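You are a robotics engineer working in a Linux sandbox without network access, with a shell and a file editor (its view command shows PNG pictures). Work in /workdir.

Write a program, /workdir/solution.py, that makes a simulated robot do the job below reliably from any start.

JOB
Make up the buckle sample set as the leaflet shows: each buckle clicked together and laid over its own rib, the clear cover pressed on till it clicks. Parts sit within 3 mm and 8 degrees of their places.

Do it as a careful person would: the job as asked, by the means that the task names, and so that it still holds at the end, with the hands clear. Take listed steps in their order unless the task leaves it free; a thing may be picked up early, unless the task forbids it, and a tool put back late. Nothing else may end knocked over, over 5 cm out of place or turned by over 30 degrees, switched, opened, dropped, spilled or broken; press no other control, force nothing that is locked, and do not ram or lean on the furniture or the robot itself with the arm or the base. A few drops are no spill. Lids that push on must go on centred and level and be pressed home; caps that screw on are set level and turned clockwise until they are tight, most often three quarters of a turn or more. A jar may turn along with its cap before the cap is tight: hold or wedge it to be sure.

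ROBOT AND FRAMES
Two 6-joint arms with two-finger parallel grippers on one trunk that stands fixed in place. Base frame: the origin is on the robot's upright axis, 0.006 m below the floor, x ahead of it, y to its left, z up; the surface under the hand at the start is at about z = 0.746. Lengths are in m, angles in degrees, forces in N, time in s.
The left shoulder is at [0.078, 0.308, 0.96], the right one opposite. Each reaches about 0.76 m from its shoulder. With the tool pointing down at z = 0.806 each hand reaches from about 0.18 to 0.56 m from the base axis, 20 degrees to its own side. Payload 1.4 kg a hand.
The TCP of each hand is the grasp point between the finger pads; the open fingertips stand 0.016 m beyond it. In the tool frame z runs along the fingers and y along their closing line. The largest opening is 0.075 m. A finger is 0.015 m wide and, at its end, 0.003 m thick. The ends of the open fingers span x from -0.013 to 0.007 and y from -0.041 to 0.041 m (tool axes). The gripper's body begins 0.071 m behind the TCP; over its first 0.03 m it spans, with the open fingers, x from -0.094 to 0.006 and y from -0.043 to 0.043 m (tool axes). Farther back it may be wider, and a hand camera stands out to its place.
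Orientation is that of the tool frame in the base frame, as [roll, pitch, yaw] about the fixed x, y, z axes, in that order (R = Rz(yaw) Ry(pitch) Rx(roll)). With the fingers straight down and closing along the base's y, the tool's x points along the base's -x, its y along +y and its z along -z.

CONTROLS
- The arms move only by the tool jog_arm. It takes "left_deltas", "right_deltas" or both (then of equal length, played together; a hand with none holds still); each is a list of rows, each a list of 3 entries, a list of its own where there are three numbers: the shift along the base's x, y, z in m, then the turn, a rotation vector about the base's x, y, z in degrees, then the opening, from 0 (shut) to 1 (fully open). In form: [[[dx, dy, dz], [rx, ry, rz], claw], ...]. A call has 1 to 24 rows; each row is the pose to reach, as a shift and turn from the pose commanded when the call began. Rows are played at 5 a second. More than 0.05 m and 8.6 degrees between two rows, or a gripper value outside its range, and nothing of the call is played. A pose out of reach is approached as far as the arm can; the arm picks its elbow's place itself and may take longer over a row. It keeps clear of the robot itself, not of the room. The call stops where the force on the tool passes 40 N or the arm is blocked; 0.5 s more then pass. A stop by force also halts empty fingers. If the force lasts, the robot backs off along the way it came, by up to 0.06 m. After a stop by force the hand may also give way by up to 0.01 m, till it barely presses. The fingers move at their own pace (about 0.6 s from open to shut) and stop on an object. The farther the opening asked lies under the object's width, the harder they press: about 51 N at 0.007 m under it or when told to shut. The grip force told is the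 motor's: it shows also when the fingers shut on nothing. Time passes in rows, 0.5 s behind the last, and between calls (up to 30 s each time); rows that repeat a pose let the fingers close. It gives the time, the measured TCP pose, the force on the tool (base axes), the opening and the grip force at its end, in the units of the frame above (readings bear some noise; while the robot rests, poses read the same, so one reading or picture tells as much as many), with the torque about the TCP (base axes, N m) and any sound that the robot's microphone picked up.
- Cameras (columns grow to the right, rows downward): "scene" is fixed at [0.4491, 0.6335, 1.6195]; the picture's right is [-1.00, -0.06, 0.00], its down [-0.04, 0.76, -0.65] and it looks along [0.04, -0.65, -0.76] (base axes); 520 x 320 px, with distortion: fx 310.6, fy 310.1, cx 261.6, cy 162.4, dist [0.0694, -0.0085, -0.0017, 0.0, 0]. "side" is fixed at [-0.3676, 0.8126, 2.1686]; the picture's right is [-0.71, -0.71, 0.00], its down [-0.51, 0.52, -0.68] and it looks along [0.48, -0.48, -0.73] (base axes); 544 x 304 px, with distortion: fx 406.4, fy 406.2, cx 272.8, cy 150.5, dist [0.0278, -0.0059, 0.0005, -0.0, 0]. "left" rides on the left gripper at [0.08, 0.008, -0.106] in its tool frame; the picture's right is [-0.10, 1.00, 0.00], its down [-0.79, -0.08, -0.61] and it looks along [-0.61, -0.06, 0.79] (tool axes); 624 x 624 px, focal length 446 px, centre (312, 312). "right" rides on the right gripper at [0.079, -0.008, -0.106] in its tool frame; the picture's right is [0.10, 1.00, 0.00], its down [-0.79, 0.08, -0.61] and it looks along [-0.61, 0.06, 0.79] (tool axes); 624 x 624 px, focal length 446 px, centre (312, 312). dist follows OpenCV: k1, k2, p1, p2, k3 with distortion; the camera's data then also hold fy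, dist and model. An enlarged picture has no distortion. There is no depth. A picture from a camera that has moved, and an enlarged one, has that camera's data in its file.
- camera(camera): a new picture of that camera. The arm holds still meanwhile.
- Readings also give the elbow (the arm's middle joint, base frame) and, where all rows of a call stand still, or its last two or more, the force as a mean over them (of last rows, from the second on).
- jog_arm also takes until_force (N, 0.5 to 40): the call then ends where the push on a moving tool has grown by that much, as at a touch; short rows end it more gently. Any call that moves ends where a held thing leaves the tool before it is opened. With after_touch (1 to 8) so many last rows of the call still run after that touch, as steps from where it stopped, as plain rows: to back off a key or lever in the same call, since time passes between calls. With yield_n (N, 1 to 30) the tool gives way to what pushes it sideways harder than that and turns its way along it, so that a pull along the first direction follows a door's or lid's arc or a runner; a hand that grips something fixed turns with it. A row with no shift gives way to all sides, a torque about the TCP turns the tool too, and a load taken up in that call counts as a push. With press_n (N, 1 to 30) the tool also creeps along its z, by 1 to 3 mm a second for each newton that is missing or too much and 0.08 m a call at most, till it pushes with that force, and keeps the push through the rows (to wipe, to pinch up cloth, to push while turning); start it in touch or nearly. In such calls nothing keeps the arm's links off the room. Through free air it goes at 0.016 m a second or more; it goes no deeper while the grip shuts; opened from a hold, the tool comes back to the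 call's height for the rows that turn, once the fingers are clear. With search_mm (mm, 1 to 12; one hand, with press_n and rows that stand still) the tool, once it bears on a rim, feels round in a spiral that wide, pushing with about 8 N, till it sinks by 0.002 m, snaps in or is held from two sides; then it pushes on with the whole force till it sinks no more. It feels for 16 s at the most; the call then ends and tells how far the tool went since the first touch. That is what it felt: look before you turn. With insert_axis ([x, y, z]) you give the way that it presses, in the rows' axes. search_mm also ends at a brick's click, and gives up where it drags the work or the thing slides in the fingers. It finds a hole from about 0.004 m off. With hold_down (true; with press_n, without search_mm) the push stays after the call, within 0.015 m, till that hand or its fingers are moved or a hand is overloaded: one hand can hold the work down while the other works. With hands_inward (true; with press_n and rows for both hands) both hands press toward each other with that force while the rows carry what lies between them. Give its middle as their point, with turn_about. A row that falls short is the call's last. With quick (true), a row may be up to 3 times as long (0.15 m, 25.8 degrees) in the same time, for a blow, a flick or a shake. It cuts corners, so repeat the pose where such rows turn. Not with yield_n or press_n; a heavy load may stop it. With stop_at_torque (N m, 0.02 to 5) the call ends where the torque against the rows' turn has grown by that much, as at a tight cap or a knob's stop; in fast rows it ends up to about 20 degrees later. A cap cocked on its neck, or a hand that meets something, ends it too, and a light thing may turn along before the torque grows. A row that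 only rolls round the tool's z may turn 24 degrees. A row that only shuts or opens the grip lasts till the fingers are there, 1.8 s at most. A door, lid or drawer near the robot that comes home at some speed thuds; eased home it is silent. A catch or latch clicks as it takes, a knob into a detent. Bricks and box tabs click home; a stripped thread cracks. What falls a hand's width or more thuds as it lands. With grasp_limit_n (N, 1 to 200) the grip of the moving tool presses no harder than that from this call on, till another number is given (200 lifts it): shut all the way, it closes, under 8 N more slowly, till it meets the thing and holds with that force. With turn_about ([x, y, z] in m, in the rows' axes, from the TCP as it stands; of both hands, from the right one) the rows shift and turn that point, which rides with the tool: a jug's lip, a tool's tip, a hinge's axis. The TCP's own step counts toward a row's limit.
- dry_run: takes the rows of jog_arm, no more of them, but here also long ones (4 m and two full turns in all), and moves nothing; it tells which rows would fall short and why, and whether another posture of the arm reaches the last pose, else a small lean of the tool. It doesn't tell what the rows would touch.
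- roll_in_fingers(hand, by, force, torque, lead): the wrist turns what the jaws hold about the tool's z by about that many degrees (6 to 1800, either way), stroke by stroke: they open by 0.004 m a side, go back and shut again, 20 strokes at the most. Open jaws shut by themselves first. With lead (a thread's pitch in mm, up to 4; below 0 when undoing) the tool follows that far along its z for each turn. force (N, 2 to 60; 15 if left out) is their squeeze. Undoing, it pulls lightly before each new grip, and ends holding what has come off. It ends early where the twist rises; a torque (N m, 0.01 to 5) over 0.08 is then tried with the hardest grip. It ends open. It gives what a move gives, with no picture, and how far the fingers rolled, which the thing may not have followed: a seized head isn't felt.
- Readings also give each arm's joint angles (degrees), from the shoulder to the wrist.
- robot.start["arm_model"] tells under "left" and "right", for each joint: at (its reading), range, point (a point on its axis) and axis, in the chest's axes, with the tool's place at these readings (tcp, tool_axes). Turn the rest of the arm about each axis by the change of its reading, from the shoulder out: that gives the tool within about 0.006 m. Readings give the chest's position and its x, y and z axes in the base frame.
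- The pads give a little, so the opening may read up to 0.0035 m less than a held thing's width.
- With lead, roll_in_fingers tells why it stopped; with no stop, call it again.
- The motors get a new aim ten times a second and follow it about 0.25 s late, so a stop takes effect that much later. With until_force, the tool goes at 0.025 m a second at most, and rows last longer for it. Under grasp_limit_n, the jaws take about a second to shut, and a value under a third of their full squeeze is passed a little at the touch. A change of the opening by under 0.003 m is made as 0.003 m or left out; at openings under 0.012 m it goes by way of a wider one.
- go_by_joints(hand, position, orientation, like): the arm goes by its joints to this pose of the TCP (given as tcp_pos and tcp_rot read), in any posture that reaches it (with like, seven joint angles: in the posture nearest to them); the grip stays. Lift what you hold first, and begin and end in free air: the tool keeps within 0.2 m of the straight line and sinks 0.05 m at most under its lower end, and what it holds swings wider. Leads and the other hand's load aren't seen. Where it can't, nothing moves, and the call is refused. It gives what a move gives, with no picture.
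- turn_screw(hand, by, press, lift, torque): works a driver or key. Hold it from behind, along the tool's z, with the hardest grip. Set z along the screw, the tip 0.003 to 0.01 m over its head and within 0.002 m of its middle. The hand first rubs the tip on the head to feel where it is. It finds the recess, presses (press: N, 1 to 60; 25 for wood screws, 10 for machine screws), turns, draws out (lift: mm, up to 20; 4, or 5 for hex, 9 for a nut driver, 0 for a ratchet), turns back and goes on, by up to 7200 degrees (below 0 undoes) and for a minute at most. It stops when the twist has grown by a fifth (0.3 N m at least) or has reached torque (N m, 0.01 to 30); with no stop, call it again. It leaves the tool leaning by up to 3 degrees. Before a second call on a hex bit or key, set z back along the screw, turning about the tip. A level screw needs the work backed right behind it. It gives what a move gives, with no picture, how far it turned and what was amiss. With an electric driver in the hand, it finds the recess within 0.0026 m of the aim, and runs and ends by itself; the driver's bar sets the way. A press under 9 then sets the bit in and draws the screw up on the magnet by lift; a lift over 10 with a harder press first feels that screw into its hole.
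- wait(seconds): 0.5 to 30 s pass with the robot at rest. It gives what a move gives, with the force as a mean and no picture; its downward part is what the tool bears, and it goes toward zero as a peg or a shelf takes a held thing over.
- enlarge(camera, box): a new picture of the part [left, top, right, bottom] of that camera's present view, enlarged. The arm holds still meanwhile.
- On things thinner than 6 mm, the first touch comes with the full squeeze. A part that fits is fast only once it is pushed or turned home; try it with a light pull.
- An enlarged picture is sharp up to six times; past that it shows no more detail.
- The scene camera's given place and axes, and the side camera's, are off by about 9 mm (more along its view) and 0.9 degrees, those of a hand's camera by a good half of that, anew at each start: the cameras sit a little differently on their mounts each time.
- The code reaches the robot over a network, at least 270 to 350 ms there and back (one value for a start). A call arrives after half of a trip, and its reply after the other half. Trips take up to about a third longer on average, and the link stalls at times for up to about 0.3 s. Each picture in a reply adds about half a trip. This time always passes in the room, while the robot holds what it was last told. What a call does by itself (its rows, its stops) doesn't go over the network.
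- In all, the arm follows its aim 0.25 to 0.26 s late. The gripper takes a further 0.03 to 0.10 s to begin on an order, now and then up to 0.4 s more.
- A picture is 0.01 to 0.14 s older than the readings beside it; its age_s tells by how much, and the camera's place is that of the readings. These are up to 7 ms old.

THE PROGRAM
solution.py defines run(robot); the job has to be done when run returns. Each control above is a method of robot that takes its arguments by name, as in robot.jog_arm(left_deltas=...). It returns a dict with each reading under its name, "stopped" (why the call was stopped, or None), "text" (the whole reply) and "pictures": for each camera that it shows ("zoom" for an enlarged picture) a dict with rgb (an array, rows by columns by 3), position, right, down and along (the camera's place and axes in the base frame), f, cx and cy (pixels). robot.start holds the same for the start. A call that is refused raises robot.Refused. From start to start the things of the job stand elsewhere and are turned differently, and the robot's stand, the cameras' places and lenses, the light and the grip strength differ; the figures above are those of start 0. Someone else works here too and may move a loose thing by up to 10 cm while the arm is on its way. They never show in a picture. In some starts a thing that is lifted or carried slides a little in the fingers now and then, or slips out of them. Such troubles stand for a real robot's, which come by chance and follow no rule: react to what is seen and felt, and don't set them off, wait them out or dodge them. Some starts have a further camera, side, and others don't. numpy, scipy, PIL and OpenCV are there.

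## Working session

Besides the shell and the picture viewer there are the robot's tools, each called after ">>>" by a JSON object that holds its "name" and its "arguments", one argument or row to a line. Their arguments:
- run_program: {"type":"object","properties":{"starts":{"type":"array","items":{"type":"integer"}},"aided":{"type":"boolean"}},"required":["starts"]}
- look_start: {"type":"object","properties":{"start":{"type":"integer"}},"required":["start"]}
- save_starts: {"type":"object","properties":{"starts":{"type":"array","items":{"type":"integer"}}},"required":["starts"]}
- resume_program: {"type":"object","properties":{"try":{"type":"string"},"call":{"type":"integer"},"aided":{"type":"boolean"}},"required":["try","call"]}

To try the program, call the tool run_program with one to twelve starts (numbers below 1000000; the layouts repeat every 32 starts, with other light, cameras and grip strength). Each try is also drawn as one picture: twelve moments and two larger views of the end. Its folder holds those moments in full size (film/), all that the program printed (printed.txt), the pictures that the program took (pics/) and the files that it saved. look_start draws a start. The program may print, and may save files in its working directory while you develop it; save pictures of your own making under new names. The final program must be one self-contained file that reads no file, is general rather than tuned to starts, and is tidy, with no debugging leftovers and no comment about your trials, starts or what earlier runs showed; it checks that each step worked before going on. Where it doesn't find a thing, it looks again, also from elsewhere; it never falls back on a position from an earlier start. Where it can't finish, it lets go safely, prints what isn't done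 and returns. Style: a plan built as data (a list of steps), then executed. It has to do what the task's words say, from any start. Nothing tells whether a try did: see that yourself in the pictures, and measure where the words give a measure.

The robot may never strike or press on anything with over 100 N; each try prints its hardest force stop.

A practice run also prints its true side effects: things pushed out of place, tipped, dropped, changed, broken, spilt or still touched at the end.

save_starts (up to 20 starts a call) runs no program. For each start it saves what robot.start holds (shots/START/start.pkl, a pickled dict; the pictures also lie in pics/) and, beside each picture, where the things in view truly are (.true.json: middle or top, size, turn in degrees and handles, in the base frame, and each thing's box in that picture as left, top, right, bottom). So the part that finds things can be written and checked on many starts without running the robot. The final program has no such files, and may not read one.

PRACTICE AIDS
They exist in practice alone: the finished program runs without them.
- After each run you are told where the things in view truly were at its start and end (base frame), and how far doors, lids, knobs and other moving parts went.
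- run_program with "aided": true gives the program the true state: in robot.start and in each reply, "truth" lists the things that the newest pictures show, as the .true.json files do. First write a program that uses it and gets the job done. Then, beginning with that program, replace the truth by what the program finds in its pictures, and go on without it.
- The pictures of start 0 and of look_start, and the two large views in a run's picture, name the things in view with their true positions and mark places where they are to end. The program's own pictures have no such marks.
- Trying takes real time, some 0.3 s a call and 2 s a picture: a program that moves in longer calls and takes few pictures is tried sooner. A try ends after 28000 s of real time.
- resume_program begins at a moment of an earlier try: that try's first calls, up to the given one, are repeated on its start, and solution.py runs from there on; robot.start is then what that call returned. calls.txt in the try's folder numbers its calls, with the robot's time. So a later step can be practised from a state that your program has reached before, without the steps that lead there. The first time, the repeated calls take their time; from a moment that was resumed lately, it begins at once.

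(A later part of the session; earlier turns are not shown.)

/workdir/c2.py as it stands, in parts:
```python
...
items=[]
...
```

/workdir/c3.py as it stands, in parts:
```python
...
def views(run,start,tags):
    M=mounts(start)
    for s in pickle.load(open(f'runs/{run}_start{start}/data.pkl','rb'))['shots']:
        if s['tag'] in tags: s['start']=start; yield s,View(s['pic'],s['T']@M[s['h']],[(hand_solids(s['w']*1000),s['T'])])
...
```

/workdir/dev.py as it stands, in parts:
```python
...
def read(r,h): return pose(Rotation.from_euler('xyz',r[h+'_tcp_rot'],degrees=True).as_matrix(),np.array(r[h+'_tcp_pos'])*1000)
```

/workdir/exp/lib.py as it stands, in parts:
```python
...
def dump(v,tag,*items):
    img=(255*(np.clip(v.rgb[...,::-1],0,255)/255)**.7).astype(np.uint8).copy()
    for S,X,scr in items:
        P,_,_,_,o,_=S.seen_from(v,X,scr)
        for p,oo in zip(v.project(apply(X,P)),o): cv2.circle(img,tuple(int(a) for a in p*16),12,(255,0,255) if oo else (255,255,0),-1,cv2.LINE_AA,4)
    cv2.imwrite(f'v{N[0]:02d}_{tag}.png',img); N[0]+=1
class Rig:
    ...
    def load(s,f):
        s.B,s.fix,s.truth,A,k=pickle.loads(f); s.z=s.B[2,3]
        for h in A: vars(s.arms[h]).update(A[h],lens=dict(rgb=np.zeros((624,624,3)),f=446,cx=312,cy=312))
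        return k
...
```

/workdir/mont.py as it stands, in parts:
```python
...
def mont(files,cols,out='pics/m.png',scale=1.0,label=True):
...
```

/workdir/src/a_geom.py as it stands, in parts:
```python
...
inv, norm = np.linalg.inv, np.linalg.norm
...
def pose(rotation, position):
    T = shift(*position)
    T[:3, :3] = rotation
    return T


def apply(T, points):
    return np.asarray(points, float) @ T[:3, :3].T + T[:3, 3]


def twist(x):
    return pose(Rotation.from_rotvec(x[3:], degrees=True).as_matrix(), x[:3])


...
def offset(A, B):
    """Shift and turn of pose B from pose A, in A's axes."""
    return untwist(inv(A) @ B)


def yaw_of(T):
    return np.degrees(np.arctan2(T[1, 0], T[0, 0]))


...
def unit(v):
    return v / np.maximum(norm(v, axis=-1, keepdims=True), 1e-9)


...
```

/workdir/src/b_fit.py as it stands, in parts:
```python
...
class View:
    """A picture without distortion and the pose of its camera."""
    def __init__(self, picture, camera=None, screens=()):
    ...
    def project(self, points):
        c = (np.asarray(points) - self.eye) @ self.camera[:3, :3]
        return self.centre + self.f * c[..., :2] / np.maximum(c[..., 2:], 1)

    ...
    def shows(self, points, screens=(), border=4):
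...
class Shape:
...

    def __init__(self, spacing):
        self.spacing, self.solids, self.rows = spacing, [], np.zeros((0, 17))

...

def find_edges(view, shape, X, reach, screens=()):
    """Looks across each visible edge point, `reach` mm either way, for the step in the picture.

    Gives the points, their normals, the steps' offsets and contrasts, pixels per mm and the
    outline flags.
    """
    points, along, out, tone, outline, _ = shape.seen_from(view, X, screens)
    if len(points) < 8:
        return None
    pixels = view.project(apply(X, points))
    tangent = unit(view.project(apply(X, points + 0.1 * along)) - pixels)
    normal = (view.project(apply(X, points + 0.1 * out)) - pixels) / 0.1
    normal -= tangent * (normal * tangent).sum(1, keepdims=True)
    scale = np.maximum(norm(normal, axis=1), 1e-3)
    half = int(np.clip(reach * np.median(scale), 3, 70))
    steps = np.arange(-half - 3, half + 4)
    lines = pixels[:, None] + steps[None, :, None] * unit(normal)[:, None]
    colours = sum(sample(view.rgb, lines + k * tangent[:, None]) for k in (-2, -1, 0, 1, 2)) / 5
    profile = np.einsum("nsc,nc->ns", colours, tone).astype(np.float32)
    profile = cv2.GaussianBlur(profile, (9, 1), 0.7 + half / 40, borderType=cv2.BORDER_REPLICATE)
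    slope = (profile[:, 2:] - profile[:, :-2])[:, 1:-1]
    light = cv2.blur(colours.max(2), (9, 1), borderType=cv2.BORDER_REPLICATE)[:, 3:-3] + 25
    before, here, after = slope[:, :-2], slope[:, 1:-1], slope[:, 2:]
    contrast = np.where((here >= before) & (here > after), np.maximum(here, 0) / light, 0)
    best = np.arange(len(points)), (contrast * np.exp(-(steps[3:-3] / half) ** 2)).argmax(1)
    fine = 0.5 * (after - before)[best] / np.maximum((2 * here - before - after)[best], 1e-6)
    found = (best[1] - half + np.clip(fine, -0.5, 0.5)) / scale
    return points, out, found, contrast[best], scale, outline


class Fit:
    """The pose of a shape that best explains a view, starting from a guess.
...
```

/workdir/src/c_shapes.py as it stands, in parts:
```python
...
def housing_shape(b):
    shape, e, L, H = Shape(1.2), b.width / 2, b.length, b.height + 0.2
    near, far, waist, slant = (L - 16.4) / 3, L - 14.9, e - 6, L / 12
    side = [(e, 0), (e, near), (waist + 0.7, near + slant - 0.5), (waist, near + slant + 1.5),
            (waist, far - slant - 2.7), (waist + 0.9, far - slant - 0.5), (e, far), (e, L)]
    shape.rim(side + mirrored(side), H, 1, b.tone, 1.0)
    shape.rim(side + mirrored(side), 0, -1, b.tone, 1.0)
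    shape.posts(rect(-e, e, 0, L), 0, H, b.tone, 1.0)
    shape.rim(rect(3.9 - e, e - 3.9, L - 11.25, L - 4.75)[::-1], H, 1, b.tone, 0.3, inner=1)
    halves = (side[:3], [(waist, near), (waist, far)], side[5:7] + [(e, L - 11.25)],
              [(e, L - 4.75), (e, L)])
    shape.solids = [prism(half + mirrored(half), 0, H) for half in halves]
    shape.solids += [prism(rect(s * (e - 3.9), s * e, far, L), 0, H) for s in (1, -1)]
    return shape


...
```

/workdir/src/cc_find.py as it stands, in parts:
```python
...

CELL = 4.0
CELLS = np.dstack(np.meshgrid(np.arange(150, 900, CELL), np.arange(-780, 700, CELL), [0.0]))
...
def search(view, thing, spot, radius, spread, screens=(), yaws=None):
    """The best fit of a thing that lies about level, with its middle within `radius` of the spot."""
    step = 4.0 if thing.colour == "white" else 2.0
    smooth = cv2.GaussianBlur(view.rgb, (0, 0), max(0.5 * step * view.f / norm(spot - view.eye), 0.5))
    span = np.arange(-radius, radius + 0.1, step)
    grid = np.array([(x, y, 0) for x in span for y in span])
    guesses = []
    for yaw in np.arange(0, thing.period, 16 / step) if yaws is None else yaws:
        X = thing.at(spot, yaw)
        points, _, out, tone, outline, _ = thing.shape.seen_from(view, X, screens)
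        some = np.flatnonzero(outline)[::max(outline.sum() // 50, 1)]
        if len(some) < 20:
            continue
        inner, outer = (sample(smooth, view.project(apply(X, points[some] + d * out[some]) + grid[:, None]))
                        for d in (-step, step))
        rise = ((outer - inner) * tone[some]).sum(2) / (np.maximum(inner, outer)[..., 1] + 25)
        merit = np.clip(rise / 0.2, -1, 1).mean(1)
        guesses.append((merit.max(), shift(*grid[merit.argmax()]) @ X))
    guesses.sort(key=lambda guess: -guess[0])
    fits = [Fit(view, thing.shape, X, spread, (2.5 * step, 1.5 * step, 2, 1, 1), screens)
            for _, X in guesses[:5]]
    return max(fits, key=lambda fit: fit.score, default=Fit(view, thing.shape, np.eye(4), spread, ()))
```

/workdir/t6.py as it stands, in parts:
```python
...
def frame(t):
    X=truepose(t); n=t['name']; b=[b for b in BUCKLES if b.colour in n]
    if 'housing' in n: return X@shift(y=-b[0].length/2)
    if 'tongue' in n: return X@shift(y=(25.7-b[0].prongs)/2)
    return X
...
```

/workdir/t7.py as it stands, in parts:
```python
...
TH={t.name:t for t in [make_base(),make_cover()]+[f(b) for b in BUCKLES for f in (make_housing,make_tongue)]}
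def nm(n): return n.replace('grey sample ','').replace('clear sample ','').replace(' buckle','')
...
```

```bash
cd /workdir && cat > t11.py <<'E'
from t7 import *
from c3 import views
rng=np.random.default_rng(0)
B=[]
D=pickle.load(open('runs/008_start7/data.pkl','rb'))['shots']; tags={s['tag'] for s in D if s['tag'].startswith('full')}
for s,v in views('008',7,tags):
    for n,t in s['truth'].items():
        if nm(n) in TH and nm(n)!='base' and v.shows(1000*np.array([t['centre']]),border=50)[0] and v.f/norm(1000*np.array(t['centre'])-v.eye)>1.15:
            X=frame(t); th=TH[nm(n)]
            F=max((search(v,th,apply(X,th.middle)+(0,0,dz),14,(20,20,15,4,4,10),yaws=yaw_of(X)+np.array([-3,0,3])) for dz in (-8,0,8)),key=lambda f:f.score)
            for k in range(10):
                G=Fit(v,th.shape,F.pose@twist(rng.normal(0,1,6)*(.5,.5,2,2,2,1)),(20,20,15,4,4,10),(2,1.5,1,1,1))
                if G.score>F.score:F=G
            if F.score>.8: B.append((nm(n),v.rgb.astype(np.uint8),v.f,v.centre,v.camera,v.screens,F.pose,X,F.score))
            else: print(n,F.score)
pickle.dump(B,open('bench7.pkl','wb')); print(Counter(b[0] for b in B),np.mean([b[-1] for b in B]))
ims=[]
for n,rgb,f,c,C,scr,P,X,sc in B[::3]:
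    v=View(dict(rgb=rgb,f=f,cx=c[0]+.5,cy=c[1]+.5),C,scr); p=v.project(apply(P,TH[n].middle)).astype(int)
    if n!='cover': ims.append(cv2.getRectSubPix(rgb[...,::-1].copy(),(200,200),tuple(map(float,p))))
mont.mont(ims,7,scale=1.2)
E
python3 t11.py
```

```text
clear sample cover 0.7986577181208053
green buckle tongue 0.6037037037037037
green buckle tongue 0.6666666666666666
red buckle tongue 0.7021276595744681
black buckle tongue 0.7859531772575251
green buckle tongue 0.5945945945945946
green buckle tongue 0.6013986013986014
green buckle tongue 0.6267605633802817
green buckle tongue 0.4558303886925795
green buckle tongue 0.47278911564625853
red buckle tongue 0.7272727272727273
red buckle tongue 0.7965367965367965
red buckle tongue 0.7614213197969543
green buckle tongue 0.6679389312977099
black buckle tongue 0.7409638554216867
green buckle tongue 0.7121212121212122
red buckle housing 0.7267080745341615
green buckle housing 0.7562189054726368
green buckle housing 0.6414141414141414
black buckle housing 0.6991150442477876
black buckle housing 0.7111111111111111
Counter({'cover': 11, 'green housing': 11, 'red housing': 9, 'black tongue': 5, 'red tongue': 4, 'green tongue': 4, 'black housing': 3}) 0.9270755086799387
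```

View /workdir/pics/m.png

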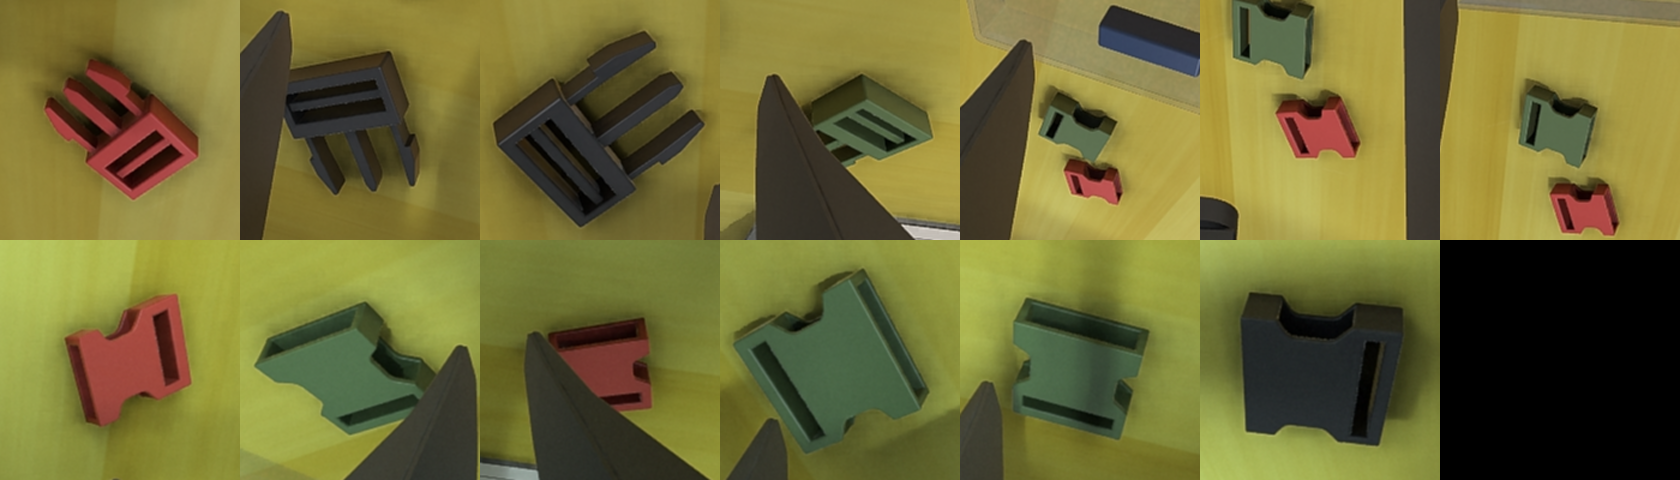

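```bash
cd /workdir && sed -i 's/if F.score>.8: B/if F.score>.55: B/' t11.py && python3 - <<'E'
s=open('src/b_fit.py').read()
s=s.replace('''    profile = np.einsum("nsc,nc->ns", colours, tone).astype(np.float32)
    profile = cv2.GaussianBlur(profile, (9, 1), 0.7 + half / 40, borderType=cv2.BORDER_REPLICATE)
    slope = (profile[:, 2:] - profile[:, :-2])[:, 1:-1]
    light = cv2.blur(colours.max(2), (9, 1), borderType=cv2.BORDER_REPLICATE)[:, 3:-3] + 25
    before, here, after = slope[:, :-2], slope[:, 1:-1], slope[:, 2:]
    contrast = np.where((here >= before) & (here > after), np.maximum(here, 0) / light, 0)
''','''    colours = cv2.GaussianBlur(colours, (9, 1), 0.7 + half / 40, borderType=cv2.BORDER_REPLICATE)
    slope = rise(colours[:, 1:-3], colours[:, 3:-1], tone[:, None], shape.hue * outline[:, None])
    light = cv2.blur(colours.max(2), (9, 1), borderType=cv2.BORDER_REPLICATE)[:, 3:-3] + 25
    before, here, after = slope[:, :-2], slope[:, 1:-1], slope[:, 2:]
    contrast = np.where((here >= before) & (here > after), np.maximum(here, 0) / light, 0)
''')
s=s.replace('''def find_edges(''','''def rise(inner, outer, tone, hue):
    """How a tone grows between two colours; a change of hue, which shadows lack, counts extra."""
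    change, mean = outer - inner, unit(outer + inner + 1)
    tint = change - mean * (change * mean).sum(-1, keepdims=True)
    return (change * tone).sum(-1) + hue * (tint * tone).sum(-1)


def find_edges(''')
s=s.replace('''    def __init__(self, spacing):
        self.spacing, self.solids, self.rows = spacing, [], np.zeros((0, 17))''','''    def __init__(self, spacing, hue=0.0):
        self.spacing, self.hue, self.solids, self.rows = spacing, hue, [], np.zeros((0, 17))''')
open('src/b_fit.py','w').write(s)
s=open('src/cc_find.py').read()
s=s.replace('''        rise = ((outer - inner) * tone[some]).sum(2) / (np.maximum(inner, outer)[..., 1] + 25)
        merit = np.clip(rise / 0.2, -1, 1).mean(1)''','''        contrast = rise(inner, outer, tone[some], thing.shape.hue) / (np.maximum(inner, outer)[..., 1] + 25)
        merit = np.clip(contrast / CLIP, -1, 1).mean(1)''').replace("CELL = 4.0","CLIP=0.2;DD=1;BL=.5\nCELL = 4.0").replace("(-step, step))","(-step*DD, step*DD))").replace("0.5 * step * view.f","BL * step * view.f")
open('src/cc_find.py','w').write(s)
E
sed -i 's/Shape(1.2)/Shape(1.2, 3)/' src/c_shapes.py; python3 t11.py; cat > t12.py <<'E'
from t7 import *
import dev
B=pickle.load(open('bench7.pkl','rb'))
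for hue,clip,dd,bl in ((0,.2,1,.5),(3,.5,1,.5),(6,.8,1,.5),(3,.5,.7,.35),(3,1,.7,.35),(6,2,.7,.35)):
    rng=np.random.default_rng(0); R={}; dev.CLIP=clip; dev.DD=dd; dev.BL=bl
    for t in TH.values():
        if t.name not in('base','cover'): t.shape.hue=hue
    for n,rgb,f,c,C,scr,P,X,sc in B:
        if n=='cover': continue
        th=TH[n]; M=X@twist(rng.normal(0,1,6)*(0,0,2.5,.8,.8,0))@inv(P); P=M@P
        v=View(dict(rgb=rgb,f=f,cx=c[0]+.5,cy=c[1]+.5),M@C,[(s,M@T) for s,T in scr]); q=apply(X,th.middle)+np.r_[rng.uniform(-14,14,2),0]
        F=search(v,th,q,18,(20,20,4,2,2,10)); o=offset(P,F.pose)
        oth=TH[n.split()[0]+(' tongue' if 'hous' in n else ' housing')]
        R.setdefault(n,[]).append((norm(o[:2])<2.5 and abs(o[5])<4,F.score,search(v,oth,q,18,(20,20,4,2,2,10)).score,abs(o[2])))
    print(hue,clip,dd,bl)
    for n,r in sorted(R.items()): r=np.array(r); print('  ',n,int(r[:,0].sum()),len(r),'score',r[:,1].min().round(2),np.median(r[:,1]).round(2),'other',r[:,2].max().round(2),'dz',np.median(r[:,3]).round(1))
E
python3 t12.py
```

```text
Counter({'green tongue': 13, 'green housing': 13, 'cover': 12, 'red housing': 10, 'red tongue': 8, 'black tongue': 7, 'black housing': 5}) 0.8906636377424533
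0 0.2 1 0.5
   black housing 3 5 score 0.52 0.79 other 0.38 dz 0.3
   black tongue 7 7 score 0.74 0.89 other 0.66 dz 0.3
   green housing 11 13 score 0.52 0.89 other 0.51 dz 0.5
   green tongue 8 13 score 0.44 0.65 other 0.77 dz 0.4
   red housing 8 10 score 0.71 0.98 other 0.54 dz 0.7
   red tongue 8 8 score 0.7 0.8 other 0.61 dz 0.1
3 0.5 1 0.5
   black housing 5 5 score 0.53 0.84 other 0.36 dz 0.2
   black tongue 7 7 score 0.77 0.94 other 0.68 dz 0.1
   green housing 13 13 score 0.74 0.92 other 0.57 dz 0.5
   green tongue 12 13 score 0.7 0.75 other 0.77 dz 0.4
   red housing 9 10 score 0.79 0.99 other 0.52 dz 0.7
   red tongue 8 8 score 0.75 0.85 other 0.61 dz 0.1
6 0.8 1 0.5
   black housing 5 5 score 0.68 0.83 other 0.42 dz 0.6
   black tongue 6 7 score 0.73 0.86 other 0.54 dz 0.7
   green housing 13 13 score 0.75 0.93 other 0.61 dz 0.4
   green tongue 12 13 score 0.71 0.81 other 0.77 dz 0.3
   red housing 9 10 score 0.79 0.99 other 0.52 dz 0.8
   red tongue 8 8 score 0.76 0.87 other 0.62 dz 0.2
3 0.5 0.7 0.35
   black housing 5 5 score 0.53 0.84 other 0.36 dz 0.2
   black tongue 7 7 score 0.77 0.94 other 0.68 dz 0.1
   green housing 13 13 score 0.74 0.92 other 0.57 dz 0.5
   green tongue 12 13 score 0.7 0.75 other 0.77 dz 0.4
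   red housing 9 10 score 0.79 0.99 other 0.52 dz 0.7
   red tongue 8 8 score 0.75 0.85 other 0.61 dz 0.1
3 1 0.7 0.35
   black housing 5 5 score 0.53 0.84 other 0.36 dz 0.2
   black tongue 7 7 score 0.77 0.94 other 0.62 dz 0.2
   green housing 13 13 score 0.74 0.92 other 0.57 dz 0.5
   green tongue 12 13 score 0.7 0.75 other 0.77 dz 0.4
   red housing 9 10 score 0.79 0.99 other 0.53 dz 0.7
   red tongue 8 8 score 0.75 0.85 other 0.61 dz 0.1
6 2 0.7 0.35
   black housing 5 5 score 0.68 0.83 other 0.42 dz 0.6
   black tongue 6 7 score 0.72 0.86 other 0.55 dz 0.7
   green housing 13 13 score 0.75 0.93 other 0.61 dz 0.4
   green tongue 12 13 score 0.71 0.81 other 0.77 dz 0.3
   red housing 9 10 score 0.79 0.99 other 0.52 dz 0.8
   red tongue 8 8 score 0.76 0.87 other 0.61 dz 0.2
```

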